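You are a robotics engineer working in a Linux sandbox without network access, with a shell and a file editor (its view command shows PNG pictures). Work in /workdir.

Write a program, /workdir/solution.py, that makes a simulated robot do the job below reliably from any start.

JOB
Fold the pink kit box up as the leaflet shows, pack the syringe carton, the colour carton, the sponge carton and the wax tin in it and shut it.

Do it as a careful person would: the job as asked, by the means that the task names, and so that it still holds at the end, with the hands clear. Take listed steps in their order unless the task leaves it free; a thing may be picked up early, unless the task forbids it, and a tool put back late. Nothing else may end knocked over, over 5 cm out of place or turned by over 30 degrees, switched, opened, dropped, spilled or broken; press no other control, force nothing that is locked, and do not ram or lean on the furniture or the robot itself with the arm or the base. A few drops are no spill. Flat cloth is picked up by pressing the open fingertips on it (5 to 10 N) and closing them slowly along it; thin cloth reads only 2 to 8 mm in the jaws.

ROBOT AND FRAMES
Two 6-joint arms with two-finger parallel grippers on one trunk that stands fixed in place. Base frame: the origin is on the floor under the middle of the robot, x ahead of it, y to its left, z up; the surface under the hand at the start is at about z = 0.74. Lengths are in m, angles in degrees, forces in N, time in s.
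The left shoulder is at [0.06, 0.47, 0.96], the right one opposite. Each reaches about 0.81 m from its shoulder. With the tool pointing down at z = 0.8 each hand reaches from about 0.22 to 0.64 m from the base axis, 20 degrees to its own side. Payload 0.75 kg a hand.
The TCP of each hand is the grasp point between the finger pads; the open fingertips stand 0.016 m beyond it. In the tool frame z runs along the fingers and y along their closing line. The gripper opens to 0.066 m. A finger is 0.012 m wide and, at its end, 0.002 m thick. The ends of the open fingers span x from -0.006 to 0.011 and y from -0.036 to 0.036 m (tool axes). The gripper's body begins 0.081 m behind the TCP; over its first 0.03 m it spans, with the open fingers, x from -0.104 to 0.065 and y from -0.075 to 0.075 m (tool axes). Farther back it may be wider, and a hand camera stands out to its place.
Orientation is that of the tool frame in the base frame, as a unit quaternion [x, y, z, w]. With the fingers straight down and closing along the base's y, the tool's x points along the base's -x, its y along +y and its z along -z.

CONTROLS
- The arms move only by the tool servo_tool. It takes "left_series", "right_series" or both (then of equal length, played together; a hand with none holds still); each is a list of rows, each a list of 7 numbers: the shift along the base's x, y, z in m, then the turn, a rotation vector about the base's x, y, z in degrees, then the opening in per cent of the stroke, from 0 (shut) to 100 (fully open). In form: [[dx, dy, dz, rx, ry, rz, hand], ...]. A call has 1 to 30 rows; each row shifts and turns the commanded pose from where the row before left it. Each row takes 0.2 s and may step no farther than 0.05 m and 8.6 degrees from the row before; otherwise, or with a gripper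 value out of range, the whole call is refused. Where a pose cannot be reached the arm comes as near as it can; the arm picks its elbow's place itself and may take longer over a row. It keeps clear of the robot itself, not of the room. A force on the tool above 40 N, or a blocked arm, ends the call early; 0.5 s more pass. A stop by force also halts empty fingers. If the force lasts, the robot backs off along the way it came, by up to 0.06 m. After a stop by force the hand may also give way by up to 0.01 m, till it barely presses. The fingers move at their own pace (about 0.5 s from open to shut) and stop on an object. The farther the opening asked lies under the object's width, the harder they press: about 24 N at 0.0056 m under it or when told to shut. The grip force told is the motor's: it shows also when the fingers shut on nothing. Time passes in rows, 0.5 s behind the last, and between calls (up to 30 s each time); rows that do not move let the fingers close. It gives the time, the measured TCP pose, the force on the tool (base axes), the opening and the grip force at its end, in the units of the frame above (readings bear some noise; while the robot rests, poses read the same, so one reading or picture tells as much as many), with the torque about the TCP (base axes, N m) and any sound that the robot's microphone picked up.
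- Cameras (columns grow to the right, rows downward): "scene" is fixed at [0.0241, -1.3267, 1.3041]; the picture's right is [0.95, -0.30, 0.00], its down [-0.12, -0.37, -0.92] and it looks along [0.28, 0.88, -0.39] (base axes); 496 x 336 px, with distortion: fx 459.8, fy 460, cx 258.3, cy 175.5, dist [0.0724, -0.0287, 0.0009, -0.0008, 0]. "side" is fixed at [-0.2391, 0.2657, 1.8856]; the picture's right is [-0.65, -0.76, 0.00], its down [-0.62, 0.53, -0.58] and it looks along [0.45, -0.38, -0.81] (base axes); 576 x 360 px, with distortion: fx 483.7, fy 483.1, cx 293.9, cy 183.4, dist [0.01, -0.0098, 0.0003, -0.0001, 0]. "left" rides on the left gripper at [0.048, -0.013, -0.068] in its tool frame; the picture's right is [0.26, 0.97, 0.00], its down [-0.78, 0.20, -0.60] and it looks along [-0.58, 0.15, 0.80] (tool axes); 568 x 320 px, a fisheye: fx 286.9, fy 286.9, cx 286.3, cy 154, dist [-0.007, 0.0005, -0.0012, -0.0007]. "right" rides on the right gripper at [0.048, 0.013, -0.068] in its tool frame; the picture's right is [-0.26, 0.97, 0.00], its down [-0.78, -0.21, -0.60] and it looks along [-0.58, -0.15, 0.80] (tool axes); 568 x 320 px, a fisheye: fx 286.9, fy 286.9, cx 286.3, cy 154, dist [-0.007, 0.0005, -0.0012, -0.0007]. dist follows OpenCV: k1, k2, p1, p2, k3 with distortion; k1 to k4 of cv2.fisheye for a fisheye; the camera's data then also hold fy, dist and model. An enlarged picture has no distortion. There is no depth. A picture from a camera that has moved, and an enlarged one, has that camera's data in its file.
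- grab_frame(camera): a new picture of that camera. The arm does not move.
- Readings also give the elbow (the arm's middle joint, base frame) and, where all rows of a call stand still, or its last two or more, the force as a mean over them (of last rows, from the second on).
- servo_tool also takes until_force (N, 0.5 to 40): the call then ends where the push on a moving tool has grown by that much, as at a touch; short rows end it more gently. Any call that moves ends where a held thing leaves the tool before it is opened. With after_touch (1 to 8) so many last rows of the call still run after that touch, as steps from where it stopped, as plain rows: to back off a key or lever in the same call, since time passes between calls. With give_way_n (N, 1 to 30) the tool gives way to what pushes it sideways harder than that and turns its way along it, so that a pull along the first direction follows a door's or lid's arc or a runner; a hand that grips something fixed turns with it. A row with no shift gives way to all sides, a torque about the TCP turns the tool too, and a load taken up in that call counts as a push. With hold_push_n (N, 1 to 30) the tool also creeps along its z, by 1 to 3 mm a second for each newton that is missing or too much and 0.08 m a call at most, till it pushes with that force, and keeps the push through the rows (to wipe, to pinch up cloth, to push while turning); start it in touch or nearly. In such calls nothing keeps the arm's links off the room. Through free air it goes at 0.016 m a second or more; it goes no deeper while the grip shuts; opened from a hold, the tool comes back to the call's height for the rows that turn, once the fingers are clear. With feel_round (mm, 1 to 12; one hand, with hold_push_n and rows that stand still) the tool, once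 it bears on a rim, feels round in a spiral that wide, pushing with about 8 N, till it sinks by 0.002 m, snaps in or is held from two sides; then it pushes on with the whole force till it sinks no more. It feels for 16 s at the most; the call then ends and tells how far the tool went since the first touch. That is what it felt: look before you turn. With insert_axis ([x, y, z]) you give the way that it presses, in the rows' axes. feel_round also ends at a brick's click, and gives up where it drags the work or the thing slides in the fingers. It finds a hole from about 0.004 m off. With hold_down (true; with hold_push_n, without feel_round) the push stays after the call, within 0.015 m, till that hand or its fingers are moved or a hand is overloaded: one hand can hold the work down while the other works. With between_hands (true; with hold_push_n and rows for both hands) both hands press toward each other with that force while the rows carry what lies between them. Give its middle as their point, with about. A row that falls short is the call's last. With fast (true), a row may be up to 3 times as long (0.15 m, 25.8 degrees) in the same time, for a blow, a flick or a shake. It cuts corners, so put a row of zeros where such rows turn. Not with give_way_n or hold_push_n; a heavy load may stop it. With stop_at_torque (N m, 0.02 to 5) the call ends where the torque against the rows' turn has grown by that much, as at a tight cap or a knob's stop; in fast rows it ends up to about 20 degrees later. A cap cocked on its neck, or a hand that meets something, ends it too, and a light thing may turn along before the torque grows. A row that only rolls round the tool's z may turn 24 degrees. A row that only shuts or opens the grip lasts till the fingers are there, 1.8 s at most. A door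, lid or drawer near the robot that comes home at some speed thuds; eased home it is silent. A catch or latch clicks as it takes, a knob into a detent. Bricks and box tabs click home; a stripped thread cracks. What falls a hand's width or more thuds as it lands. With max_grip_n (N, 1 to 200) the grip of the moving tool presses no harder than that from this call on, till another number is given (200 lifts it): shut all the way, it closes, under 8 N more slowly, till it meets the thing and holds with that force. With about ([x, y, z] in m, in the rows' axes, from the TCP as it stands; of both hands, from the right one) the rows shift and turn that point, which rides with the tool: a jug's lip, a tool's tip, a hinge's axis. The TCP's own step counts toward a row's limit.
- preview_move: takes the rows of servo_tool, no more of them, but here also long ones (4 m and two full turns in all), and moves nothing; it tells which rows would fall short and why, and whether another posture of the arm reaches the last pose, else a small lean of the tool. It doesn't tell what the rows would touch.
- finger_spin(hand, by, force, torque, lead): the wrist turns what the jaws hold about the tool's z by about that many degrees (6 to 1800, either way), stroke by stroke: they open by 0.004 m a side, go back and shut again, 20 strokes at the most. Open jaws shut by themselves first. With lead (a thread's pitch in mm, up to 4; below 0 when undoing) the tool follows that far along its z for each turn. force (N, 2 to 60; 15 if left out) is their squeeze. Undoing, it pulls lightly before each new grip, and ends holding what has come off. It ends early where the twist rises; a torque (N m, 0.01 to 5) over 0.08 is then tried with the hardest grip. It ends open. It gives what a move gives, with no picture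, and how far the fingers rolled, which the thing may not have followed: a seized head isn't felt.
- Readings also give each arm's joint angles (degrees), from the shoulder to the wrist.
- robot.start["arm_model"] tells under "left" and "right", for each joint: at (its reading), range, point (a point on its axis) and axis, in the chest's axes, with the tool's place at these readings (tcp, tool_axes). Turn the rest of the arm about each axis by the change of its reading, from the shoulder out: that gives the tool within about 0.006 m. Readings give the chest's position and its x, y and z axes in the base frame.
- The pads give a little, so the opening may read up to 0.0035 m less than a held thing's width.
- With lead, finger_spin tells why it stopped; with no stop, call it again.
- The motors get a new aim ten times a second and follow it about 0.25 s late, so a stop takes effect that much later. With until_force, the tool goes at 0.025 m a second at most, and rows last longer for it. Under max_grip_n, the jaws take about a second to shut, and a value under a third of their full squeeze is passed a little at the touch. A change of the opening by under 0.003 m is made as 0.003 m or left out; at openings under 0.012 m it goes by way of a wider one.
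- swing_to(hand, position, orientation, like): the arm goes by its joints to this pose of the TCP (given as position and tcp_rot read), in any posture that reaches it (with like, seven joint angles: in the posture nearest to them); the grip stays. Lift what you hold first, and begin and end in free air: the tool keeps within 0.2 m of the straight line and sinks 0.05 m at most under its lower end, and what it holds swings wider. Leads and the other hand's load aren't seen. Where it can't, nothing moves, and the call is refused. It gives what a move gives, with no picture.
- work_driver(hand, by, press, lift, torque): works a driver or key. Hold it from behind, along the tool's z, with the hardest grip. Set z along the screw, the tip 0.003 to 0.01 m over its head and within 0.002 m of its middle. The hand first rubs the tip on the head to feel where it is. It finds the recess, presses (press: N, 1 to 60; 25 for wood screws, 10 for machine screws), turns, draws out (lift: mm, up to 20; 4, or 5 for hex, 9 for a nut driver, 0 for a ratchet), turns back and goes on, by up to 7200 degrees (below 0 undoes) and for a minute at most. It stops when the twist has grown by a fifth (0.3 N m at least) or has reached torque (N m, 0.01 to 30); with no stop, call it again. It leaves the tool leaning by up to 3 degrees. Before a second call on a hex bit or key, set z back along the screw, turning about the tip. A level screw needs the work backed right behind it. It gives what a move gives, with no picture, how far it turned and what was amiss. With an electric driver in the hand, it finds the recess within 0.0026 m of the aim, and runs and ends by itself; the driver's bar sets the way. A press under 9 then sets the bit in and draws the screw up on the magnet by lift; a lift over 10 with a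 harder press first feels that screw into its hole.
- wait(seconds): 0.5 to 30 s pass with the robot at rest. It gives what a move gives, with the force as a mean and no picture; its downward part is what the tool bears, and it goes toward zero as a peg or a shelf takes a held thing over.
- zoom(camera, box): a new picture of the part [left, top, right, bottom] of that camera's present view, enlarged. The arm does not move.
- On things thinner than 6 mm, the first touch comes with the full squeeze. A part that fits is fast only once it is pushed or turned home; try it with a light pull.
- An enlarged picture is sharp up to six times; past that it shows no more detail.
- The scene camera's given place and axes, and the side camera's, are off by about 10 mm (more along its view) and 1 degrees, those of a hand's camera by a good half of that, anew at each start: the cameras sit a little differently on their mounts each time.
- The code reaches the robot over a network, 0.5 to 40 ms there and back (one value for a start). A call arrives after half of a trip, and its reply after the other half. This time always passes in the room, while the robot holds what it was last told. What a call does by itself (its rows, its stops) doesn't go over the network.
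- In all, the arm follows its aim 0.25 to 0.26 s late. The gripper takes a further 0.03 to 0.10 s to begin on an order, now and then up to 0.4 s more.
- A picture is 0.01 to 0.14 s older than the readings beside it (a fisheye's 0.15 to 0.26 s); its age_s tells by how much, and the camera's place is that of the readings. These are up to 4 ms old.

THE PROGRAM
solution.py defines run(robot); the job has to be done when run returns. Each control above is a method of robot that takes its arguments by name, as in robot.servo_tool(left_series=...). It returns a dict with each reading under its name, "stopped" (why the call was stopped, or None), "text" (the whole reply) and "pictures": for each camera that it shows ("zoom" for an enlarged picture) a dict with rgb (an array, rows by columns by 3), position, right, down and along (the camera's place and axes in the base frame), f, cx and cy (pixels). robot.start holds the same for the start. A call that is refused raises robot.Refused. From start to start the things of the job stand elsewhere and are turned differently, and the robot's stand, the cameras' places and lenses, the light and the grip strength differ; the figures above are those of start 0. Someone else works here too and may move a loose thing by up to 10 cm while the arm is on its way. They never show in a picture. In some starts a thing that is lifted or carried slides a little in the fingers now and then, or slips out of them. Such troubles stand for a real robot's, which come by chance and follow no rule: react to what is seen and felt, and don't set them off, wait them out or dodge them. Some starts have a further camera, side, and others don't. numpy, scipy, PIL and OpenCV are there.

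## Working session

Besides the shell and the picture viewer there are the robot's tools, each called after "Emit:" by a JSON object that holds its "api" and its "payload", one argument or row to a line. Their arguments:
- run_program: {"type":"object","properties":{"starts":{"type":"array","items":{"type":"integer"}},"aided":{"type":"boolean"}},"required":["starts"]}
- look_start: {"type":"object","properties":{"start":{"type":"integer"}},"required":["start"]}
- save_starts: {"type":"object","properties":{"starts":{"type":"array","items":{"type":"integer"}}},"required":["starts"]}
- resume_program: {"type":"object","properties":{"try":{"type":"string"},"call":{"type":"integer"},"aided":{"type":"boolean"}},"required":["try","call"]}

Start 0 reads:
time_s: 0.0
left_position: [0.3478, 0.0604, 1.0287]
left_tcp_rot: [0.003, 1.0, 0.01, -0.007]
left_wrist_force: [-0.8, -0.3, 0.2]
left_moment: [-0.02, -0.01, 0.0]
left_gripper_width: 0.066
left_grip_force: 0.0
left_joint angles: [54.9, 31.8, 0.0, 49.6, 0.0, 100.0, 54.5]
left_elbow: [0.18, 0.2991, 1.1841]
right_position: [0.3713, -0.2983, 0.9823]
right_tcp_rot: [-0.002, 1.0, -0.005, -0.007]
right_wrist_force: [-0.4, 0.1, 0.0]
right_moment: [-0.01, 0.01, -0.04]
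right_gripper_width: 0.066
right_grip_force: 0.1
right_joint angles: [29.0, 1.8, 0.0, 102.9, -0.1, 76.4, 28.7]
right_elbow: [0.1202, -0.4369, 1.258]
chest position: [0.0, -0.0, 0.9601]
chest axes: [[1.0, -0.0002, 0.0], [0.0002, 1.0, 0.0], [0.0, 0.0, 1.0]]
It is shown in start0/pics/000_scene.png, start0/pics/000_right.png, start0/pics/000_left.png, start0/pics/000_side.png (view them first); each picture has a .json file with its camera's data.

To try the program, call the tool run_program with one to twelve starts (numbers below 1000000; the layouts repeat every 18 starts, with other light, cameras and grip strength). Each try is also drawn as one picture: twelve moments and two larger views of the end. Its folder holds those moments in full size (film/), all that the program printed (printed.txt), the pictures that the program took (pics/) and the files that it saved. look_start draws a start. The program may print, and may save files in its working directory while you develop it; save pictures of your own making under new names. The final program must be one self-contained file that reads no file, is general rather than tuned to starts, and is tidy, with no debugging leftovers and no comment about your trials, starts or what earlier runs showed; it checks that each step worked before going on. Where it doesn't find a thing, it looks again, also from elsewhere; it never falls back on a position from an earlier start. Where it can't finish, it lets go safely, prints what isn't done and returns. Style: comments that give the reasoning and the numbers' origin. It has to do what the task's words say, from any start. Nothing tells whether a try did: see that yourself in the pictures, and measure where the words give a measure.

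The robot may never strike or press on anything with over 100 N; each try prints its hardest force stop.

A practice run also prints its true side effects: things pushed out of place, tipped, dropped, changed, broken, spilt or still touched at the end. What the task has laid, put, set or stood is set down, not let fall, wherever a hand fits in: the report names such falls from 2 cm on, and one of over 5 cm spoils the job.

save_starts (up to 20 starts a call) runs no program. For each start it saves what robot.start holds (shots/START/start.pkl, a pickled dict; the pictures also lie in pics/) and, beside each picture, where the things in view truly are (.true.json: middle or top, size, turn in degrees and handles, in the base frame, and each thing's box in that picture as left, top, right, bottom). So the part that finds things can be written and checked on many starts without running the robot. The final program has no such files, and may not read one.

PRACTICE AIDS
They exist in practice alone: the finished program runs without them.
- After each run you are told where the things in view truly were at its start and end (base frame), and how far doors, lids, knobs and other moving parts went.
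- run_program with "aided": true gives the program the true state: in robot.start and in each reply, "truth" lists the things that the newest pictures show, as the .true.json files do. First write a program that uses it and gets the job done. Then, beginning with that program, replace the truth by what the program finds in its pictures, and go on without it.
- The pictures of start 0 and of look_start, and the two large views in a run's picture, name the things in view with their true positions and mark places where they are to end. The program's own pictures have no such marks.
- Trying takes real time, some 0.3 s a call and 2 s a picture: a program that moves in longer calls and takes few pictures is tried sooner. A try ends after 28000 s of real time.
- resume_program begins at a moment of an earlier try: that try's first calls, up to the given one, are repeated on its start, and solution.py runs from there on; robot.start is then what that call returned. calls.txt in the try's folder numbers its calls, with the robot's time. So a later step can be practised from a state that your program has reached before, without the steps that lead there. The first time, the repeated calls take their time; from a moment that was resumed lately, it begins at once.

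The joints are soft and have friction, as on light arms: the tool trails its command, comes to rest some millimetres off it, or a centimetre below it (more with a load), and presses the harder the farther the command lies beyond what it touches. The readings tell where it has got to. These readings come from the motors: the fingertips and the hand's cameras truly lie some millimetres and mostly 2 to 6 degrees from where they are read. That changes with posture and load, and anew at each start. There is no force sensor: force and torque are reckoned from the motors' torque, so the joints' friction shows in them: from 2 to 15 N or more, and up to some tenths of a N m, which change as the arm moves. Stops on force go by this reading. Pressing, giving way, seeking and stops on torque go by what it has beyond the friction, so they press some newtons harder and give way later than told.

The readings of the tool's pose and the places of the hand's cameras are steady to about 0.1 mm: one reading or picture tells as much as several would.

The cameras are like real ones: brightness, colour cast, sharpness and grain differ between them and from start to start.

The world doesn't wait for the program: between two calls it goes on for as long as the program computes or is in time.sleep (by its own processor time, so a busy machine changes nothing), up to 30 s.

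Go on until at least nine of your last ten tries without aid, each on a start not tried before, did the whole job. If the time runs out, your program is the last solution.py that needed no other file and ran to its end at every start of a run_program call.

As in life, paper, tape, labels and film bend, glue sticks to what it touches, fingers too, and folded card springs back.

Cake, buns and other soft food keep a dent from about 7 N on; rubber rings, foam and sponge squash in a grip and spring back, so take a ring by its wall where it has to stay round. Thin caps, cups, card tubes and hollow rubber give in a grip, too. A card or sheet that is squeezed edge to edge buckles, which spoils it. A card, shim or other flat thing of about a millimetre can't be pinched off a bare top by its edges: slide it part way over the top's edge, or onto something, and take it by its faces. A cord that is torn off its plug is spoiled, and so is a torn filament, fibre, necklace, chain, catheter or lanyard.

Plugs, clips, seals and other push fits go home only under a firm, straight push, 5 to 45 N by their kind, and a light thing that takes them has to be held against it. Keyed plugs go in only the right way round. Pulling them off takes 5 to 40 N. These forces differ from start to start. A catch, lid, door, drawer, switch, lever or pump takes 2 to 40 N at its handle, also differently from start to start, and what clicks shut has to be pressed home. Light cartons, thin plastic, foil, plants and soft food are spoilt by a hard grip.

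```bash
cd /workdir; ls -laR . | head -60; cat start0/pics/*.json; nproc; free -g; python3 -c "import sys, cv2, scipy, numpy; print(sys.version, cv2.__version__, scipy.__version__, numpy.__version__)"; pip list 2>/dev/null
```

```text
.:
total 16
drwxr-xr-x  4 agent agent 4096 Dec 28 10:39 .
drwxr-xr-x 22 root  root  4096 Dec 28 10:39 ..
drwxr-xr-x  2 agent agent 4096 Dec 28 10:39 pics
drwxr-xr-x  3 agent agent 4096 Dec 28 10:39 start0

./pics:
total 8
drwxr-xr-x 2 agent agent 4096 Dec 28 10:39 .
drwxr-xr-x 4 agent agent 4096 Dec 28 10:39 ..

./start0:
total 12
drwxr-xr-x 3 agent agent 4096 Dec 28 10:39 .
drwxr-xr-x 4 agent agent 4096 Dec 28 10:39 ..
drwxr-xr-x 2 agent agent 4096 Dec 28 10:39 pics

./start0/pics:
total 1088
drwxr-xr-x 2 agent agent   4096 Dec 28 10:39 .
drwxr-xr-x 3 agent agent   4096 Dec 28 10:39 ..
-rw-r--r-- 1 agent agent    271 Jan  1  1970 000_left.json
-rw-r--r-- 1 agent agent 252223 Jan  1  1970 000_left.png
-rw-r--r-- 1 agent agent    277 Jan  1  1970 000_right.json
-rw-r--r-- 1 agent agent 268474 Jan  1  1970 000_right.png
-rw-r--r-- 1 agent agent    277 Jan  1  1970 000_scene.json
-rw-r--r-- 1 agent agent 240966 Jan  1  1970 000_scene.png
-rw-r--r-- 1 agent agent    275 Jan  1  1970 000_side.json
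-rw-r--r-- 1 agent agent 320033 Jan  1  1970 000_side.png
{"position": [0.3015, 0.0461, 1.0971], "right": [-0.2498, 0.968, 0.0218], "down": [0.7849, 0.1892, 0.59], "along": [0.567, 0.1645, -0.8071], "f": 286.9, "cx": 286.3, "cy": 154.0, "fy": 286.9, "dist": [-0.007, 0.0005, -0.0012, -0.0007], "model": "fisheye", "age_s": 0.221}{"position": [0.3245, -0.2851, 1.0511], "right": [0.253, 0.9674, -0.0145], "down": [0.7846, -0.1964, 0.5881], "along": [0.5661, -0.1602, -0.8086], "f": 286.9, "cx": 286.3, "cy": 154.0, "fy": 286.9, "dist": [-0.007, 0.0005, -0.0012, -0.0007], "model": "fisheye", "age_s": 0.173}{"position": [0.0241, -1.3267, 1.3041], "right": [0.9535, -0.3014, 0.0], "down": [-0.1165, -0.3684, -0.9223], "along": [0.278, 0.8794, -0.3864], "f": 459.8, "cx": 258.3, "cy": 175.5, "fy": 460.0, "dist": [0.0724, -0.0287, 0.0009, -0.0008, 0], "model": "radial", "age_s": 0.115}{"position": [-0.2391, 0.2657, 1.8856], "right": [-0.6476, -0.762, 0.0], "down": [-0.6181, 0.5253, -0.5848], "along": [0.4456, -0.3787, -0.8112], "f": 483.7, "cx": 293.9, "cy": 183.4, "fy": 483.1, "dist": [0.01, -0.0098, 0.0003, -0.0001, 0], "model": "radial", "age_s": 0.13}2
               total        used        free      shared  buff/cache   available
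Mem:               3           0           3           0           0           3
Swap:              0           0           0
3.13.15 (main, Aug  5 2026, 12:25:43) [GCC 15.3.0] 4.12.0 1.16.1 2.3.5
```

View /workdir/start0/pics/000_scene.png

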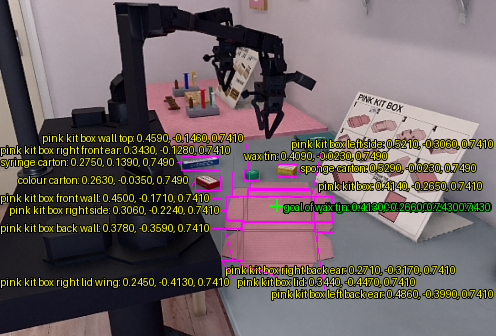

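View /workdir/start0/pics/000_right.png

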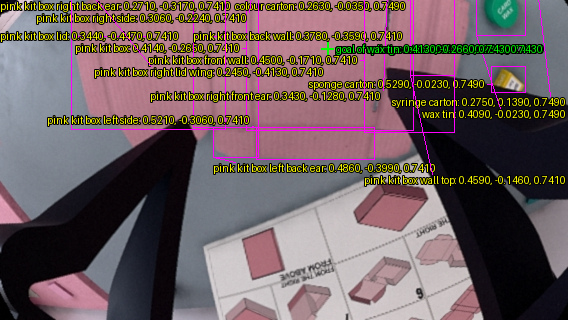

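View /workdir/start0/pics/000_left.png

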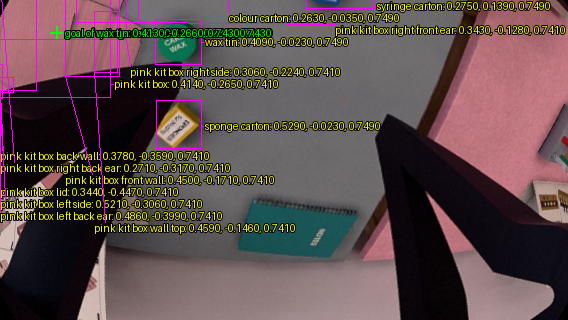

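View /workdir/start0/pics/000_side.png

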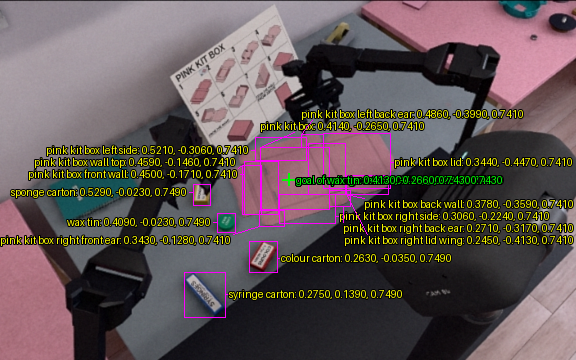

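Emit:
{"api": "save_starts", "payload": {
  "starts": [0,1,2,3,4,5,6,7,8,9,10,11,12,13,14,15,16,17]
}}

```text
shots/0: start.pkl, pics/000_scene.true.json, pics/000_right.true.json, pics/000_left.true.json, pics/000_side.true.json
shots/1: start.pkl, pics/000_scene.true.json, pics/000_right.true.json, pics/000_left.true.json, pics/000_side.true.json
shots/2: start.pkl, pics/000_scene.true.json, pics/000_right.true.json, pics/000_left.true.json, pics/000_side.true.json
shots/3: start.pkl, pics/000_scene.true.json, pics/000_right.true.json, pics/000_left.true.json, pics/000_side.true.json
shots/4: start.pkl, pics/000_scene.true.json, pics/000_right.true.json, pics/000_left.true.json, pics/000_side.true.json
shots/5: start.pkl, pics/000_scene.true.json, pics/000_right.true.json, pics/000_left.true.json, pics/000_side.true.json
shots/6: start.pkl, pics/000_scene.true.json, pics/000_right.true.json, pics/000_left.true.json, pics/000_side.true.json
shots/7: start.pkl, pics/000_scene.true.json, pics/000_right.true.json, pics/000_left.true.json, pics/000_side.true.json
shots/8: start.pkl, pics/000_scene.true.json, pics/000_right.true.json, pics/000_left.true.json, pics/000_side.true.json
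shots/9: start.pkl, pics/000_scene.true.json, pics/000_right.true.json, pics/000_left.true.json, pics/000_side.true.json
shots/10: start.pkl, pics/000_scene.true.json, pics/000_right.true.json, pics/000_left.true.json, pics/000_side.true.json
shots/11: start.pkl, pics/000_scene.true.json, pics/000_right.true.json, pics/000_left.true.json, pics/000_side.true.json
shots/12: start.pkl, pics/000_scene.true.json, pics/000_right.true.json, pics/000_left.true.json, pics/000_side.true.json
shots/13: start.pkl, pics/000_scene.true.json, pics/000_right.true.json, pics/000_left.true.json, pics/000_side.true.json
shots/14: start.pkl, pics/000_scene.true.json, pics/000_right.true.json, pics/000_left.true.json, pics/000_side.true.json
shots/15: start.pkl, pics/000_scene.true.json, pics/000_right.true.json, pics/000_left.true.json, pics/000_side.true.json
shots/16: start.pkl, pics/000_scene.true.json, pics/000_right.true.json, pics/000_left.true.json, pics/000_side.true.json
shots/17: start.pkl, pics/000_scene.true.json, pics/000_right.true.json, pics/000_left.true.json, pics/000_side.true.json
```

```bash
cd /workdir; ls shots/0 shots/0/pics; cat shots/0/pics/000_scene.true.json; python3 -c "
import pickle
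d=pickle.load(open('shots/0/start.pkl','rb'))
for k,v in d.items():
    if k=='pictures':
        for c,p in v.items(): print(c,{a:(b if a!='rgb' else b.shape) for a,b in p.items()})
    else: print(k,v)
"
```

```text
shots/0:
pics
start.pkl

shots/0/pics:
000_left.json
000_left.png
000_left.true.json
000_right.json
000_right.png
000_right.true.json
000_scene.json
000_scene.png
000_scene.true.json
000_side.json
000_side.png
000_side.true.json
{"time_s": 0.0, "things": [{"name": "pink kit box", "centre": [0.414, -0.265, 0.741], "size": [0.183, 0.153, 0.003], "yaw": 159.0, "tilt": 0, "foot_top_z": [0.74, 0.743], "box": [243, 196, 314, 222]}, {"name": "syringe carton", "centre": [0.275, 0.139, 0.749], "size": [0.125, 0.03, 0.019], "yaw": 4.0, "tilt": 0, "foot_top_z": [0.74, 0.759], "box": [181, 156, 219, 170]}, {"name": "pink kit box inside", "top": [0.413, -0.266, 0.743], "size": [0.156, 0.116], "yaw": 159.0}, {"name": "colour carton", "centre": [0.263, -0.035, 0.749], "size": [0.072, 0.042, 0.019], "yaw": 113.0, "tilt": 0, "foot_top_z": [0.74, 0.759], "box": [195, 175, 220, 190]}, {"name": "sponge carton", "centre": [0.529, -0.023, 0.749], "size": [0.056, 0.04, 0.019], "yaw": -40.0, "tilt": 0, "foot_top_z": [0.74, 0.759], "box": [277, 164, 297, 176]}, {"name": "wax tin", "centre": [0.409, -0.023, 0.749], "size": [0.048, 0.048, 0.019], "yaw": 118.0, "tilt": 0, "foot_top_z": [0.74, 0.759], "box": [244, 169, 259, 180]}, {"name": "pink kit box back wall", "centre": [0.378, -0.359, 0.741], "moves": "turns", "axis": [-0.93, 0.36, 0.0], "pivot": [0.387, -0.336, 0.741], "now": -0.0, "shut_open": [90.0, 0.0], "box": [242, 221, 314, 231]}, {"name": "pink kit box right side", "centre": [0.306, -0.224, 0.741], "moves": "turns", "axis": [0.36, 0.93, 0.0], "pivot": [0.328, -0.232, 0.741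], "now": 0.0, "shut_open": [90.0, 0.0], "box": [226, 196, 247, 221]}, {"name": "pink kit box right back ear", "centre": [0.271, -0.317, 0.741], "handles": [[0.268, -0.337, 0.741]], "moves": "turns", "axis": [-0.93, 0.36, 0.0], "pivot": [0.28, -0.292, 0.741], "now": 0.0, "shut_open": [90.0, 0.0], "box": [225, 220, 242, 231]}, {"name": "pink kit box front wall", "centre": [0.45, -0.171, 0.741], "moves": "turns", "axis": [0.93, -0.36, 0.0], "pivot": [0.441, -0.193, 0.741], "now": -0.0, "shut_open": [90.0, 0.0], "box": [247, 189, 311, 196]}, {"name": "pink kit box lid", "centre": [0.344, -0.447, 0.741], "moves": "turns", "axis": [-0.93, 0.36, 0.0], "pivot": [0.37, -0.38, 0.741], "now": 0.0, "shut_open": [90.0, 0.0], "box": [237, 229, 317, 263]}, {"name": "pink kit box left side", "centre": [0.521, -0.306, 0.741], "moves": "turns", "axis": [-0.36, -0.93, 0.0], "pivot": [0.499, -0.298, 0.741], "now": 0.0, "shut_open": [90.0, 0.0], "box": [311, 196, 332, 222]}, {"name": "pink kit box left back ear", "centre": [0.486, -0.399, 0.741], "handles": [[0.47, -0.414, 0.741]], "moves": "turns", "axis": [-0.93, 0.36, 0.0], "pivot": [0.496, -0.375, 0.741], "now": 0.0, "shut_open": [90.0, 0.0], "box": [315, 221, 333, 232]}, {"name": "pink kit box right lid wing", "centre": [0.245, -0.413, 0.741], "handles": [[0.229, -0.418, 0.741]], "moves": "turns", "axis": [0.36, 0.93, 0.0], "pivot": [0.263, -0.416, 0.741], "now": 0.0, "shut_open": [90.0, 0.0], "box": [221, 231, 243, 260]}, {"name": "pink kit box right front ear", "centre": [0.343, -0.128, 0.741], "handles": [[0.355, -0.108, 0.741]], "moves": "turns", "axis": [0.93, -0.36, 0.0], "pivot": [0.332, -0.155, 0.741], "now": -0.0, "shut_open": [90.0, 0.0], "box": [232, 187, 248, 196]}, {"name": "pink kit box wall top", "centre": [0.459, -0.146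, 0.741], "moves": "turns", "axis": [0.93, -0.36, 0.0], "pivot": [0.458, -0.149, 0.741], "now": -0.0, "shut_open": [90.0, 0.0], "box": [250, 188, 309, 190]}]}stopped None
text time_s: 0.0
left_position: [0.3478, 0.0604, 1.0287]
left_tcp_rot: [0.003, 1.0, 0.01, -0.007]
left_wrist_force: [-0.8, -0.3, 0.2]
left_moment: [-0.02, -0.01, 0.0]
left_gripper_width: 0.066
left_grip_force: 0.0
left_joint angles: [54.9, 31.8, 0.0, 49.6, 0.0, 100.0, 54.5]
left_elbow: [0.18, 0.2991, 1.1841]
right_position: [0.3713, -0.2983, 0.9823]
right_tcp_rot: [-0.002, 1.0, -0.005, -0.007]
right_wrist_force: [-0.4, 0.1, 0.0]
right_moment: [-0.01, 0.01, -0.04]
right_gripper_width: 0.066
right_grip_force: 0.1
right_joint angles: [29.0, 1.8, 0.0, 102.9, -0.1, 76.4, 28.7]
right_elbow: [0.1202, -0.4369, 1.258]
chest position: [0.0, -0.0, 0.9601]
chest axes: [[1.0, -0.0002, 0.0], [0.0002, 1.0, 0.0], [0.0, 0.0, 1.0]]
time_s 0.0
left_position [0.3478, 0.0604, 1.0287]
left_tcp_rot [0.003, 1.0, 0.01, -0.007]
left_wrist_force [-0.8, -0.3, 0.2]
left_moment [-0.02, -0.01, 0.0]
left_gripper_width 0.066
left_grip_force 0.0
left_joint angles [54.9, 31.8, 0.0, 49.6, 0.0, 100.0, 54.5]
left_elbow [0.18, 0.2991, 1.1841]
right_position [0.3713, -0.2983, 0.9823]
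right_tcp_rot [-0.002, 1.0, -0.005, -0.007]
right_wrist_force [-0.4, 0.1, 0.0]
right_moment [-0.01, 0.01, -0.04]
right_gripper_width 0.066
right_grip_force 0.1
right_joint angles [29.0, 1.8, 0.0, 102.9, -0.1, 76.4, 28.7]
right_elbow [0.1202, -0.4369, 1.258]
chest position [0.0, -0.0, 0.9601]
chest axes [[1.0, -0.0002, 0.0], [0.0002, 1.0, 0.0], [0.0, 0.0, 1.0]]
scene {'position': array([ 0.0241, -1.3267,  1.3041]), 'right': array([ 0.9535, -0.3014,  0.    ]), 'down': array([-0.1165, -0.3684, -0.9223]), 'along': array([ 0.278 ,  0.8794, -0.3864]), 'f': 459.8, 'cx': 258.3, 'cy': 175.5, 'fy': 460.0, 'dist': array([ 0.0724, -0.0287,  0.0009, -0.0008,  0.    ]), 'model': 'radial', 'age_s': 0.115, 'rgb': (336, 496, 3)}
right {'position': array([ 0.3245, -0.2851,  1.0511]), 'right': array([ 0.253 ,  0.9674, -0.0145]), 'down': array([ 0.7846, -0.1964,  0.5881]), 'along': array([ 0.5661, -0.1602, -0.8086]), 'f': 286.9, 'cx': 286.3, 'cy': 154.0, 'fy': 286.9, 'dist': array([-0.007 ,  0.0005, -0.0012, -0.0007]), 'model': 'fisheye', 'age_s': 0.173, 'rgb': (320, 568, 3)}
left {'position': array([0.3015, 0.0461, 1.0971]), 'right': array([-0.2498,  0.968 ,  0.0218]), 'down': array([0.7849, 0.1892, 0.59  ]), 'along': array([ 0.567 ,  0.1645, -0.8071]), 'f': 286.9, 'cx': 286.3, 'cy': 154.0, 'fy': 286.9, 'dist': array([-0.007 ,  0.0005, -0.0012, -0.0007]), 'model': 'fisheye', 'age_s': 0.221, 'rgb': (320, 568, 3)}
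side {'position': array([-0.2391,  0.2657,  1.8856]), 'right': array([-0.6476, -0.762 ,  0.    ]), 'down': array([-0.6181,  0.5253, -0.5848]), 'along': array([ 0.4456, -0.3787, -0.8112]), 'f': 483.7, 'cx': 293.9, 'cy': 183.4, 'fy': 483.1, 'dist': array([ 0.01  , -0.0098,  0.0003, -0.0001,  0.    ]), 'model': 'radial', 'age_s': 0.13, 'rgb': (360, 576, 3)}
arm_model {'left': {'at': [54.89, 31.82, 0.01, 49.6, 0.03, 100.01, 54.55], 'range': [[-175.0, 175.0], [-104.0, 70.0], [0.0, 0.0], [2.0, 178.0], [-175.0, 175.0], [-105.0, 126.0], [-175.0, 175.0]], 'point': [[0.06, 0.47, -0.048], [0.06, 0.47, 0.0], [0.06, 0.47, 0.0], [0.1801, 0.2992, 0.2235], [0.2938, 0.1374, 0.2533], [0.3507, 0.0565, 0.2683], [0.3492, 0.0586, 0.1635]], 'axis': [[0.0, 0.0, -1.0], [0.818, 0.5752, 0.0], [0.0, 0.0, 0.0], [0.818, 0.5752, 0.0], [-0.5687, 0.8089, -0.1492], [0.8181, 0.5751, -0.0005], [0.0147, -0.0201, 0.9997]], 'slides': [False, False, False, False, False, False, False], 'tcp': [0.3478, 0.0606, 0.0686], 'tool_axes': [[-0.9999, 0.0051, 0.0141], [0.0054, 0.9998, 0.02], [-0.0139, 0.0201, -0.9997]]}, 'right': {'at': [28.96, 1.78, 0.0, 102.86, -0.09, 76.4, 28.71], 'range': [[-175.0, 175.0], [-104.0, 70.0], [0.0, 0.0], [2.0, 178.0], [-175.0, 175.0], [-105.0, 126.0], [-175.0, 175.0]], 'point': [[0.06, -0.47, -0.0481], [0.06, -0.47, 0.0], [0.06, -0.47, 0.0], [0.1203, -0.4367, 0.298], [0.2896, -0.343, 0.2474], [0.3742, -0.2961, 0.2221], [0.3726, -0.2972, 0.1174]], 'axis': [[0.0, 0.0, 1.0], [-0.4842, 0.8749, 0.0], [0.0, 0.0, 0.0], [-0.4842, 0.8749, 0.0], [0.8465, 0.4685, -0.2529], [-0.4846, 0.8747, -0.0016], [-0.0153, -0.0103, -0.9998]], 'slides': [False, False, False, False, False, False, False], 'tcp': [0.3712, -0.2982, 0.0224], 'tool_axes': [[-0.9999, -0.0039, 0.0145], [-0.0041, 0.9999, -0.0102], [-0.0145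, -0.0103, -0.9998]]}}
```

```bash
cd /workdir; mkdir -p v; cat > summ.py <<'E'
import json,glob,pickle,numpy as np
from PIL import Image
for s in range(18):
    d=pickle.load(open(f'shots/{s}/start.pkl','rb'))
    T={}
    for f in glob.glob(f'shots/{s}/pics/*.true.json'):
        for t in json.load(open(f))['things']: T[t['name']]=t
    print(s,list(d['pictures']),d['left_position'],d['right_position'], d['pictures']['scene']['position'])
    for n in ['pink kit box','pink kit box inside','syringe carton','colour carton','sponge carton','wax tin']:
        t=T.get(n)
        if t: print('    ',n,t.get('centre',t.get('top')),t['size'],t['yaw'])
    if s==0:
        for n,t in T.items(): print(t)
    print('    ',[n for n in T if n not in ['pink kit box','pink kit box inside','syringe carton','colour carton','sponge carton','wax tin']].__len__())
E
python3 summ.py
python3 - <<'E'
import pickle,numpy as np,cv2
ims=[]
for s in range(18):
    d=pickle.load(open(f'/workdir/shots/{s}/start.pkl','rb'))
    im=d['pictures']['scene']['rgb']
    im=cv2.resize(im,(496,336)).copy(); cv2.putText(im,str(s),(5,25),0,0.9,(255,255,0),2)
    ims.append(im)
for k in range(2):
    g=np.vstack([np.hstack(ims[k*9+i*3:k*9+i*3+3]) for i in range(3)])
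    cv2.imwrite(f'/workdir/v/scenes{k}.png',g[...,::-1])
E
```

```text
0 ['scene', 'right', 'left', 'side'] [0.3478, 0.0604, 1.0287] [0.3713, -0.2983, 0.9823] [ 0.0241 -1.3267  1.3041]
     pink kit box [0.414, -0.265, 0.741] [0.183, 0.153, 0.003] 159.0
     pink kit box inside [0.413, -0.266, 0.743] [0.156, 0.116] 159.0
     syringe carton [0.275, 0.139, 0.749] [0.125, 0.03, 0.019] 4.0
     colour carton [0.263, -0.035, 0.749] [0.072, 0.042, 0.019] 113.0
     sponge carton [0.529, -0.023, 0.749] [0.056, 0.04, 0.019] -40.0
     wax tin [0.409, -0.023, 0.749] [0.048, 0.048, 0.019] 118.0
{'name': 'pink kit box', 'centre': [0.414, -0.265, 0.741], 'size': [0.183, 0.153, 0.003], 'yaw': 159.0, 'tilt': 0, 'foot_top_z': [0.74, 0.743], 'box': [-21, -74, 110, 97]}
{'name': 'syringe carton', 'centre': [0.275, 0.139, 0.749], 'size': [0.125, 0.03, 0.019], 'yaw': 4.0, 'tilt': 0, 'foot_top_z': [0.74, 0.759], 'box': [306, -101, 373, 8]}
{'name': 'pink kit box inside', 'top': [0.413, -0.266, 0.743], 'size': [0.156, 0.116], 'yaw': 159.0}
{'name': 'colour carton', 'centre': [0.263, -0.035, 0.749], 'size': [0.072, 0.042, 0.019], 'yaw': 113.0, 'tilt': 0, 'foot_top_z': [0.74, 0.759], 'box': [132, -108, 225, -45]}
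{'name': 'sponge carton', 'centre': [0.529, -0.023, 0.749], 'size': [0.056, 0.04, 0.019], 'yaw': -40.0, 'tilt': 0, 'foot_top_z': [0.74, 0.759], 'box': [156, 100, 201, 148]}
{'name': 'wax tin', 'centre': [0.409, -0.023, 0.749], 'size': [0.048, 0.048, 0.019], 'yaw': 118.0, 'tilt': 0, 'foot_top_z': [0.74, 0.759], 'box': [155, 19, 201, 64]}
{'name': 'pink kit box back wall', 'centre': [0.378, -0.359, 0.741], 'moves': 'turns', 'axis': [-0.93, 0.36, 0.0], 'pivot': [0.387, -0.336, 0.741], 'now': -0.0, 'shut_open': [90.0, 0.0], 'box': [-31, -51, 36, 90]}
{'name': 'pink kit box right side', 'centre': [0.306, -0.224, 0.741], 'moves': 'turns', 'axis': [0.36, 0.93, 0.0], 'pivot': [0.328, -0.232, 0.741], 'now': 0.0, 'shut_open': [90.0, 0.0], 'box': [-14, -107, 126, 39]}
{'name': 'pink kit box right back ear', 'centre': [0.271, -0.317, 0.741], 'handles': [[0.268, -0.337, 0.741]], 'moves': 'turns', 'axis': [-0.93, 0.36, 0.0], 'pivot': [0.28, -0.292, 0.741], 'now': 0.0, 'shut_open': [90.0, 0.0], 'box': [-3, -68, 32, -18]}
{'name': 'pink kit box front wall', 'centre': [0.45, -0.171, 0.741], 'moves': 'turns', 'axis': [0.93, -0.36, 0.0], 'pivot': [0.441, -0.193, 0.741], 'now': -0.0, 'shut_open': [90.0, 0.0], 'box': [65, -11, 119, 76]}
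{'name': 'pink kit box lid', 'centre': [0.344, -0.447, 0.741], 'moves': 'turns', 'axis': [-0.93, 0.36, 0.0], 'pivot': [0.37, -0.38, 0.741], 'now': 0.0, 'shut_open': [90.0, 0.0], 'box': [-28, 8, -3, 75]}
{'name': 'pink kit box left side', 'centre': [0.521, -0.306, 0.741], 'moves': 'turns', 'axis': [-0.36, -0.93, 0.0], 'pivot': [0.499, -0.298, 0.741], 'now': 0.0, 'shut_open': [90.0, 0.0], 'box': [-3, 77, 13, 92]}
{'name': 'pink kit box left back ear', 'centre': [0.486, -0.399, 0.741], 'handles': [[0.47, -0.414, 0.741]], 'moves': 'turns', 'axis': [-0.93, 0.36, 0.0], 'pivot': [0.496, -0.375, 0.741], 'now': 0.0, 'shut_open': [90.0, 0.0], 'box': [-23, 64, 2, 98]}
{'name': 'pink kit box right lid wing', 'centre': [0.245, -0.413, 0.741], 'handles': [[0.229, -0.418, 0.741]], 'moves': 'turns', 'axis': [0.36, 0.93, 0.0], 'pivot': [0.263, -0.416, 0.741], 'now': 0.0, 'shut_open': [90.0, 0.0]}
{'name': 'pink kit box right front ear', 'centre': [0.343, -0.128, 0.741], 'handles': [[0.355, -0.108, 0.741]], 'moves': 'turns', 'axis': [0.93, -0.36, 0.0], 'pivot': [0.332, -0.155, 0.741], 'now': -0.0, 'shut_open': [90.0, 0.0], 'box': [76, -47, 138, 22]}
{'name': 'pink kit box wall top', 'centre': [0.459, -0.146, 0.741], 'moves': 'turns', 'axis': [0.93, -0.36, 0.0], 'pivot': [0.458, -0.149, 0.741], 'now': -0.0, 'shut_open': [90.0, 0.0], 'box': [94, 11, 117, 72]}
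     10
1 ['scene', 'right', 'left', 'side'] [0.3815, 0.168, 0.9811] [0.2695, -0.1053, 1.0579] [-0.0107  1.0476  1.337 ]
     pink kit box [0.383, -0.199, 0.741] [0.183, 0.153, 0.003] -178.0
     pink kit box inside [0.383, -0.201, 0.743] [0.156, 0.116] -178.0
     syringe carton [0.306, 0.266, 0.749] [0.125, 0.03, 0.019] 0.0
     colour carton [0.409, 0.08, 0.749] [0.072, 0.042, 0.019] 114.0
     sponge carton [0.525, 0.162, 0.749] [0.056, 0.04, 0.019] -103.0
     wax tin [0.258, 0.032, 0.749] [0.048, 0.048, 0.019] -32.0
     10
2 ['scene', 'right', 'left', 'side'] [0.3527, 0.2248, 1.034] [0.3395, -0.0923, 0.9737] [0.1012 0.7111 1.056 ]
     pink kit box [0.343, -0.167, 0.741] [0.183, 0.153, 0.003] -150.0
     pink kit box inside [0.343, -0.168, 0.743] [0.156, 0.116] -150.0
     syringe carton [0.519, 0.047, 0.749] [0.125, 0.03, 0.019] -4.0
     colour carton [0.516, 0.186, 0.749] [0.072, 0.042, 0.019] -10.0
     sponge carton [0.302, 0.185, 0.749] [0.056, 0.04, 0.019] 41.0
     wax tin [0.332, 0.087, 0.749] [0.048, 0.048, 0.019] 174.0
     10
3 ['scene', 'right', 'left', 'side'] [0.3641, 0.2594, 0.9694] [0.3468, -0.0615, 1.0073] [ 0.112  -0.8839  1.2383]
     pink kit box [0.436, -0.136, 0.741] [0.183, 0.153, 0.003] 171.0
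     pink kit box inside [0.436, -0.138, 0.743] [0.156, 0.116] 171.0
     syringe carton [0.522, 0.236, 0.749] [0.125, 0.03, 0.019] -140.0
     colour carton [0.411, 0.23, 0.749] [0.072, 0.042, 0.019] 2.0
     sponge carton [0.37, 0.134, 0.749] [0.056, 0.04, 0.019] 133.0
     wax tin [0.267, 0.235, 0.749] [0.048, 0.048, 0.019] 0.0
     10
4 ['scene', 'right', 'left', 'side'] [0.4113, 0.2511, 1.0179] [0.3386, -0.0975, 0.9705] [0.3357 0.8139 1.2444]
     pink kit box [0.4, -0.085, 0.741] [0.183, 0.153, 0.003] 175.0
     pink kit box inside [0.4, -0.087, 0.743] [0.156, 0.116] 175.0
     syringe carton [0.437, 0.173, 0.749] [0.125, 0.03, 0.019] -162.0
     colour carton [0.324, 0.275, 0.749] [0.072, 0.042, 0.019] -94.0
     sponge carton [0.541, 0.097, 0.749] [0.056, 0.04, 0.019] -90.0
     wax tin [0.625, 0.196, 0.749] [0.048, 0.048, 0.019] 97.0
     10
5 ['scene', 'right', 'left', 'side'] [0.4219, 0.29, 0.9897] [0.331, -0.1213, 0.9951] [0.2577 0.8201 1.0818]
     pink kit box [0.352, -0.11, 0.741] [0.183, 0.153, 0.003] 172.0
     pink kit box inside [0.351, -0.112, 0.743] [0.156, 0.116] 172.0
     syringe carton [0.505, 0.079, 0.749] [0.125, 0.03, 0.019] -15.0
     colour carton [0.57, 0.313, 0.749] [0.072, 0.042, 0.019] 44.0
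     sponge carton [0.475, 0.195, 0.749] [0.056, 0.04, 0.019] 152.0
     wax tin [0.378, 0.189, 0.749] [0.048, 0.048, 0.019] 168.0
     10
6 ['scene', 'right', 'left', 'side'] [0.3321, 0.1231, 1.0331] [0.3564, -0.2178, 1.0296] [ 0.0763 -0.9797  1.145 ]
     pink kit box [0.42, -0.225, 0.741] [0.183, 0.153, 0.003] -150.0
     pink kit box inside [0.42, -0.226, 0.743] [0.156, 0.116] -150.0
     syringe carton [0.459, 0.181, 0.749] [0.125, 0.03, 0.019] 141.0
     colour carton [0.569, 0.007, 0.749] [0.072, 0.042, 0.019] 97.0
     sponge carton [0.289, 0.169, 0.749] [0.056, 0.04, 0.019] 165.0
     wax tin [0.373, 0.028, 0.749] [0.048, 0.048, 0.019] -28.0
     10
7 ['scene', 'right', 'left', 'side'] [0.3804, 0.2898, 1.0118] [0.2788, -0.0747, 1.0596] [ 0.1384 -1.047   1.3737]
     pink kit box [0.453, -0.033, 0.741] [0.183, 0.153, 0.003] 180.0
     pink kit box inside [0.453, -0.035, 0.743] [0.156, 0.116] 180.0
     syringe carton [0.672, 0.168, 0.749] [0.125, 0.03, 0.019] -37.0
     colour carton [0.555, 0.218, 0.749] [0.072, 0.042, 0.019] 170.0
     sponge carton [0.391, 0.209, 0.749] [0.056, 0.04, 0.019] -117.0
     wax tin [0.622, 0.294, 0.749] [0.048, 0.048, 0.019] -87.0
     10
8 ['scene', 'right', 'left', 'side'] [0.3397, 0.2444, 1.0474] [0.2819, -0.0561, 0.9431] [ 0.1456 -0.8956  1.0656]
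     pink kit box [0.312, -0.079, 0.741] [0.183, 0.153, 0.003] -167.0
     pink kit box inside [0.313, -0.081, 0.743] [0.156, 0.116] -167.0
     syringe carton [0.494, 0.092, 0.749] [0.125, 0.03, 0.019] 169.0
     colour carton [0.486, 0.23, 0.749] [0.072, 0.042, 0.019] 84.0
     sponge carton [0.389, 0.241, 0.749] [0.056, 0.04, 0.019] 122.0
     wax tin [0.3, 0.296, 0.749] [0.048, 0.048, 0.019] -89.0
     10
9 ['scene', 'right', 'left', 'side'] [0.4029, 0.2492, 1.0086] [0.3479, -0.0495, 0.9873] [0.1273 0.7312 1.1403]
     pink kit box [0.314, -0.111, 0.741] [0.183, 0.153, 0.003] 168.0
     pink kit box inside [0.314, -0.113, 0.743] [0.156, 0.116] 168.0
     syringe carton [0.362, 0.146, 0.749] [0.125, 0.03, 0.019] -12.0
     colour carton [0.592, 0.144, 0.749] [0.072, 0.042, 0.019] -142.0
     sponge carton [0.23, 0.223, 0.749] [0.056, 0.04, 0.019] -83.0
     wax tin [0.404, 0.253, 0.749] [0.048, 0.048, 0.019] -72.0
     10
10 ['scene', 'right', 'left', 'side'] [0.314, 0.7294, 1.0569] [0.3278, -0.1302, 0.9974] [0.2273 1.1503 1.1184]
     pink kit box [0.48, -0.154, 0.741] [0.183, 0.153, 0.003] -169.0
     pink kit box inside [0.481, -0.156, 0.743] [0.156, 0.116] -169.0
     syringe carton [0.641, 0.11, 0.749] [0.125, 0.03, 0.019] -83.0
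     colour carton [0.576, 0.259, 0.749] [0.072, 0.042, 0.019] -137.0
     sponge carton [0.545, 0.142, 0.749] [0.056, 0.04, 0.019] -162.0
     wax tin [0.449, 0.133, 0.749] [0.048, 0.048, 0.019] 1.0
     10
11 ['scene', 'right', 'left', 'side'] [0.3512, 0.0264, 0.9748] [0.3681, -0.3046, 1.0016] [0.116  0.5986 1.125 ]
     pink kit box [0.423, -0.326, 0.741] [0.183, 0.153, 0.003] -170.0
     pink kit box inside [0.423, -0.328, 0.743] [0.156, 0.116] -170.0
     syringe carton [0.595, -0.037, 0.749] [0.125, 0.03, 0.019] 103.0
     colour carton [0.301, 0.006, 0.749] [0.072, 0.042, 0.019] 42.0
     sponge carton [0.461, 0.106, 0.749] [0.056, 0.04, 0.019] -52.0
     wax tin [0.418, -0.091, 0.749] [0.048, 0.048, 0.019] -168.0
     10
12 ['scene', 'right', 'left', 'side'] [0.2742, 0.0927, 1.0562] [0.373, -0.1865, 1.0017] [ 0.0278 -0.9347  1.1482]
     pink kit box [0.264, -0.184, 0.741] [0.183, 0.153, 0.003] -170.0
     pink kit box inside [0.264, -0.185, 0.743] [0.156, 0.116] -170.0
     syringe carton [0.368, 0.061, 0.749] [0.125, 0.03, 0.019] 7.0
     colour carton [0.359, 0.231, 0.749] [0.072, 0.042, 0.019] 80.0
     sponge carton [0.495, 0.06, 0.749] [0.056, 0.04, 0.019] 150.0
     wax tin [0.243, 0.14, 0.749] [0.048, 0.048, 0.019] -43.0
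     10
13 ['scene', 'right', 'left', 'side'] [0.3498, 0.0492, 1.023] [0.3737, -0.3537, 1.02] [ 0.0175 -0.9664  1.1575]
     pink kit box [0.321, -0.265, 0.741] [0.183, 0.153, 0.003] 175.0
     pink kit box inside [0.32, -0.267, 0.743] [0.156, 0.116] 175.0
     syringe carton [0.495, -0.053, 0.749] [0.125, 0.03, 0.019] -146.0
     colour carton [0.322, -0.03, 0.749] [0.072, 0.042, 0.019] -94.0
     sponge carton [0.246, 0.02, 0.749] [0.056, 0.04, 0.019] -150.0
     wax tin [0.384, 0.056, 0.749] [0.048, 0.048, 0.019] 152.0
     10
14 ['scene', 'right', 'left', 'side'] [0.3694, 0.1951, 0.9913] [0.2779, -0.0775, 1.0508] [0.2471 0.8466 1.0669]
     pink kit box [0.384, -0.12, 0.741] [0.183, 0.153, 0.003] -173.0
     pink kit box inside [0.384, -0.122, 0.743] [0.156, 0.116] -173.0
     syringe carton [0.552, 0.119, 0.749] [0.125, 0.03, 0.019] 110.0
     colour carton [0.406, 0.301, 0.749] [0.072, 0.042, 0.019] -33.0
     sponge carton [0.345, 0.138, 0.749] [0.056, 0.04, 0.019] -32.0
     wax tin [0.239, 0.263, 0.749] [0.048, 0.048, 0.019] 119.0
     10
15 ['scene', 'right', 'left', 'side'] [0.3216, 0.1493, 1.036] [0.3359, -0.1075, 1.0275] [0.1286 0.6539 1.1868]
     pink kit box [0.462, -0.205, 0.741] [0.183, 0.153, 0.003] 165.0
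     pink kit box inside [0.462, -0.206, 0.743] [0.156, 0.116] 165.0
     syringe carton [0.554, 0.132, 0.749] [0.125, 0.03, 0.019] 100.0
     colour carton [0.346, 0.058, 0.749] [0.072, 0.042, 0.019] 123.0
     sponge carton [0.225, 0.106, 0.749] [0.056, 0.04, 0.019] -139.0
     wax tin [0.33, 0.158, 0.749] [0.048, 0.048, 0.019] -89.0
     10
16 ['scene', 'right', 'left', 'side'] [0.3423, 0.0856, 1.0082] [0.4295, -0.3229, 1.0447] [0.1096 0.6057 1.2079]
     pink kit box [0.519, -0.245, 0.741] [0.183, 0.153, 0.003] -173.0
     pink kit box inside [0.519, -0.246, 0.743] [0.156, 0.116] -173.0
     syringe carton [0.361, 0.03, 0.749] [0.125, 0.03, 0.019] -85.0
     colour carton [0.587, 0.065, 0.749] [0.072, 0.042, 0.019] -157.0
     sponge carton [0.269, -0.155, 0.749] [0.056, 0.04, 0.019] 130.0
     wax tin [0.245, 0.058, 0.749] [0.048, 0.048, 0.019] -98.0
     10
17 ['scene', 'right', 'left', 'side'] [0.2844, 0.05, 1.0693] [0.3889, -0.4062, 1.0117] [ 0.1577 -1.0732  1.0374]
     pink kit box [0.359, -0.292, 0.741] [0.183, 0.153, 0.003] 159.0
     pink kit box inside [0.358, -0.294, 0.743] [0.156, 0.116] 159.0
     syringe carton [0.407, -0.06, 0.749] [0.125, 0.03, 0.019] -14.0
     colour carton [0.477, 0.068, 0.749] [0.072, 0.042, 0.019] -64.0
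     sponge carton [0.277, -0.072, 0.749] [0.056, 0.04, 0.019] 48.0
     wax tin [0.347, 0.085, 0.749] [0.048, 0.048, 0.019] -64.0
     10
```

View /workdir/v/scenes0.png

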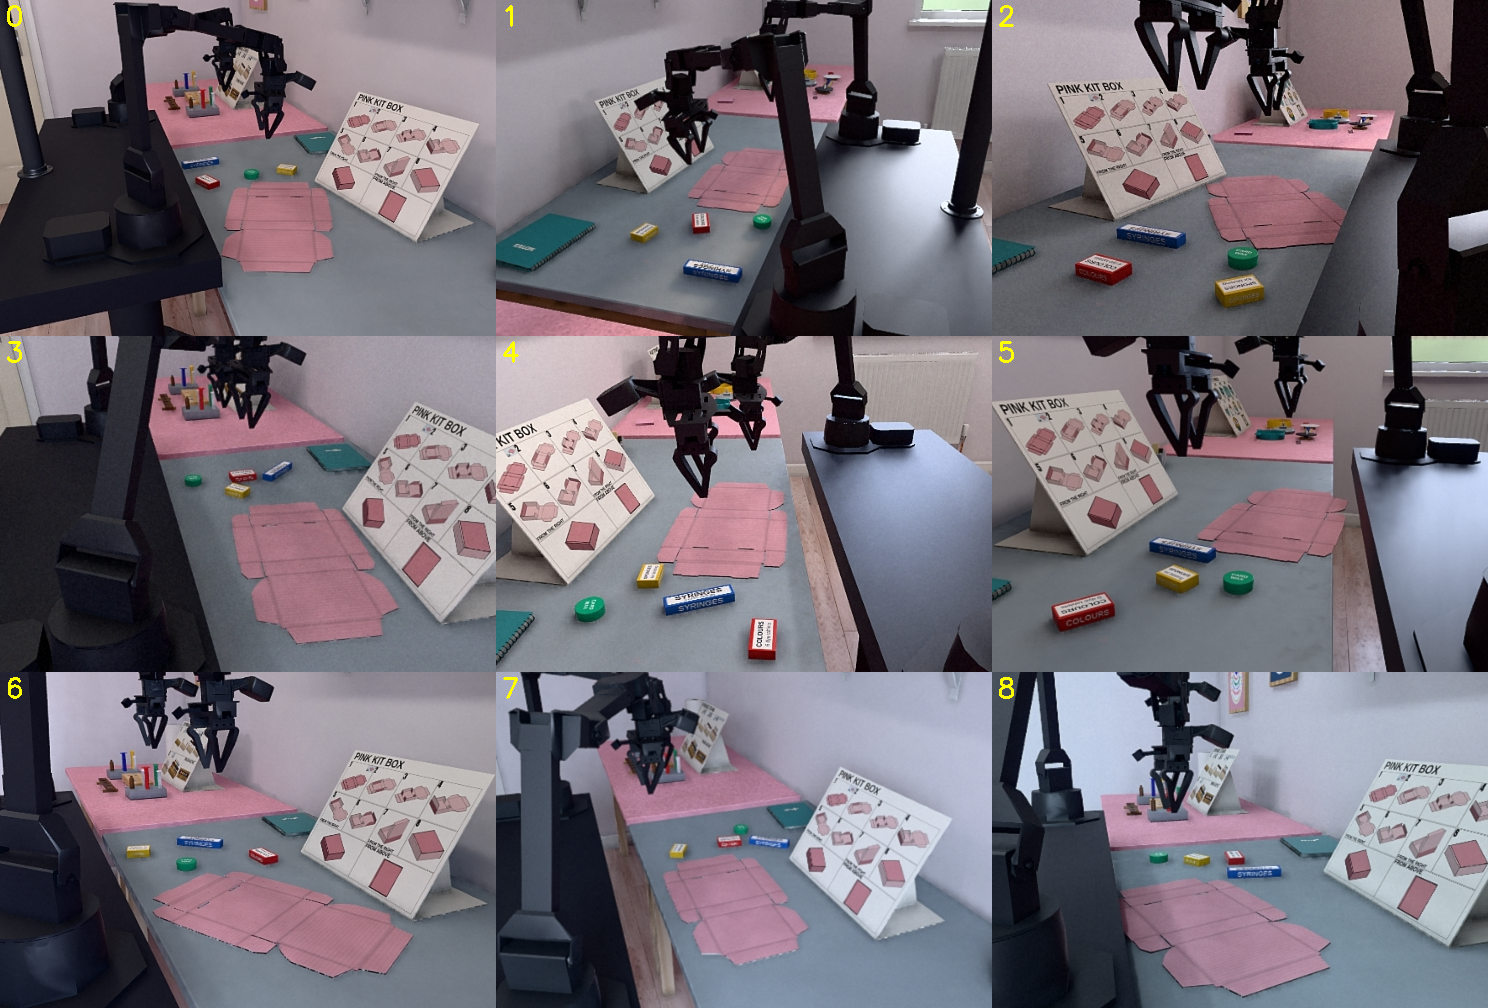

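View /workdir/v/scenes1.png

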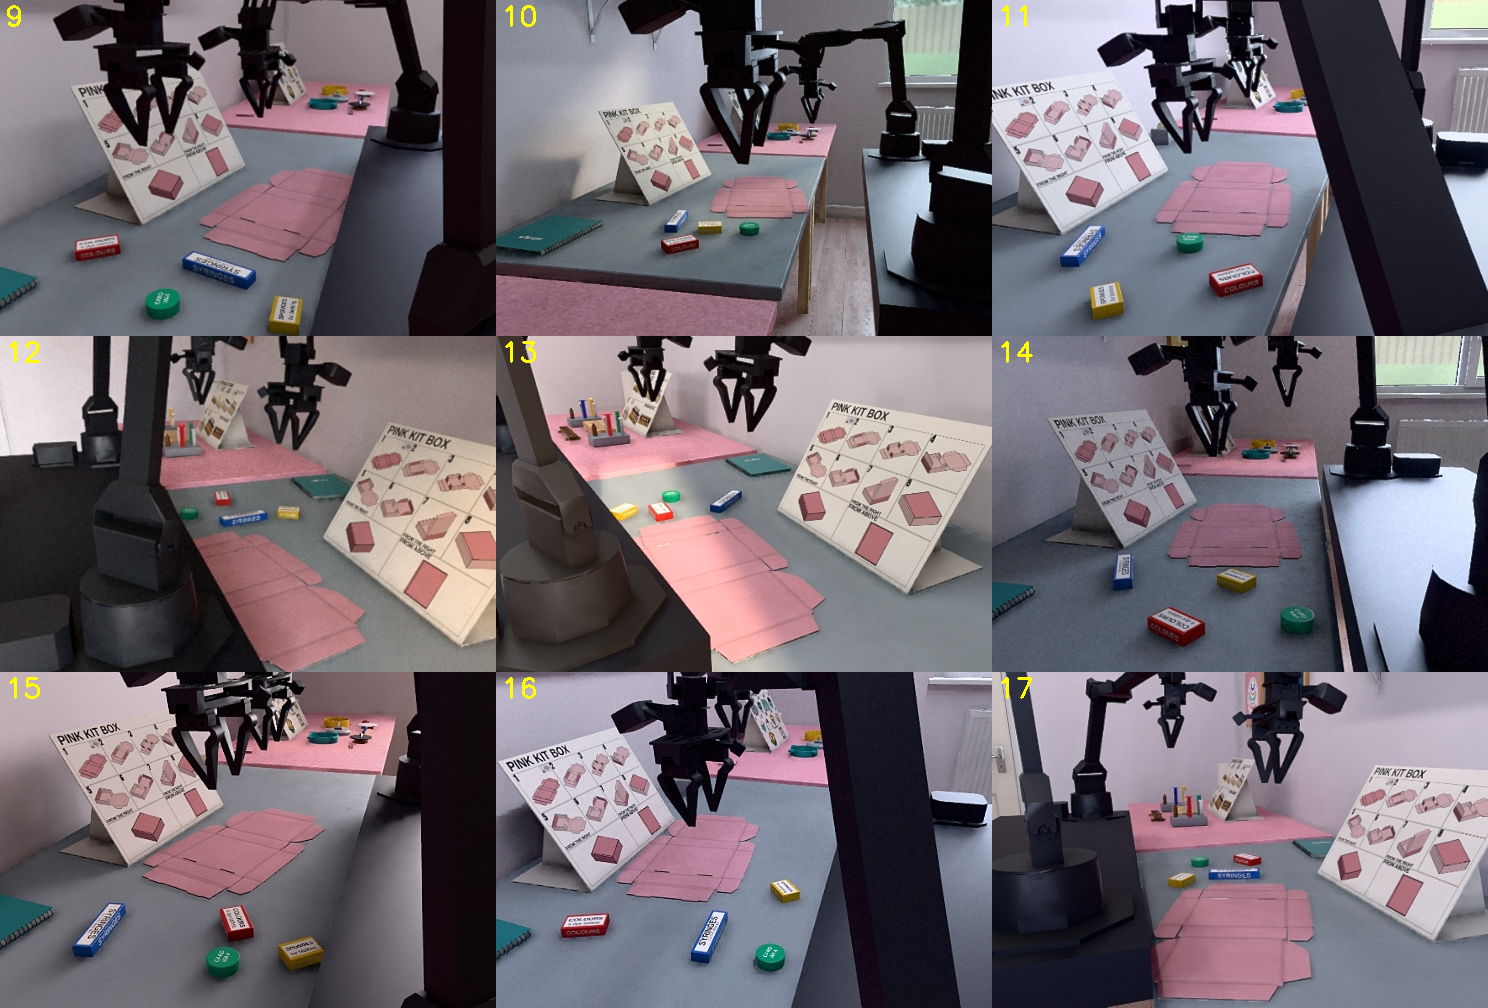

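```bash
cd /workdir; cat > solution.py <<'E'
import numpy as np, json
def run(robot):
    print(robot.start.get('truth'))
    r=robot.zoom(camera='scene',box=[50,70,240,225])
    print(r['text'])
    print({k:v for k,v in r['pictures']['zoom'].items() if k!='rgb'}, r['pictures']['zoom']['rgb'].shape)
    r=robot.zoom(camera='scene',box=[60,85,150,150])
    r=robot.zoom(camera='scene',box=[125,80,215,145])
    r=robot.zoom(camera='scene',box=[80,125,170,190])
    r=robot.zoom(camera='scene',box=[145,110,235,185])
    r=robot.zoom(camera='scene',box=[200,165,360,260])
    r=robot.zoom(camera='side',box=[150,50,450,300])
    r=robot.grab_frame(camera='side')
    print(r['text'])
    print([x for x in dir(robot)])
E
```

```text
(no output)
```

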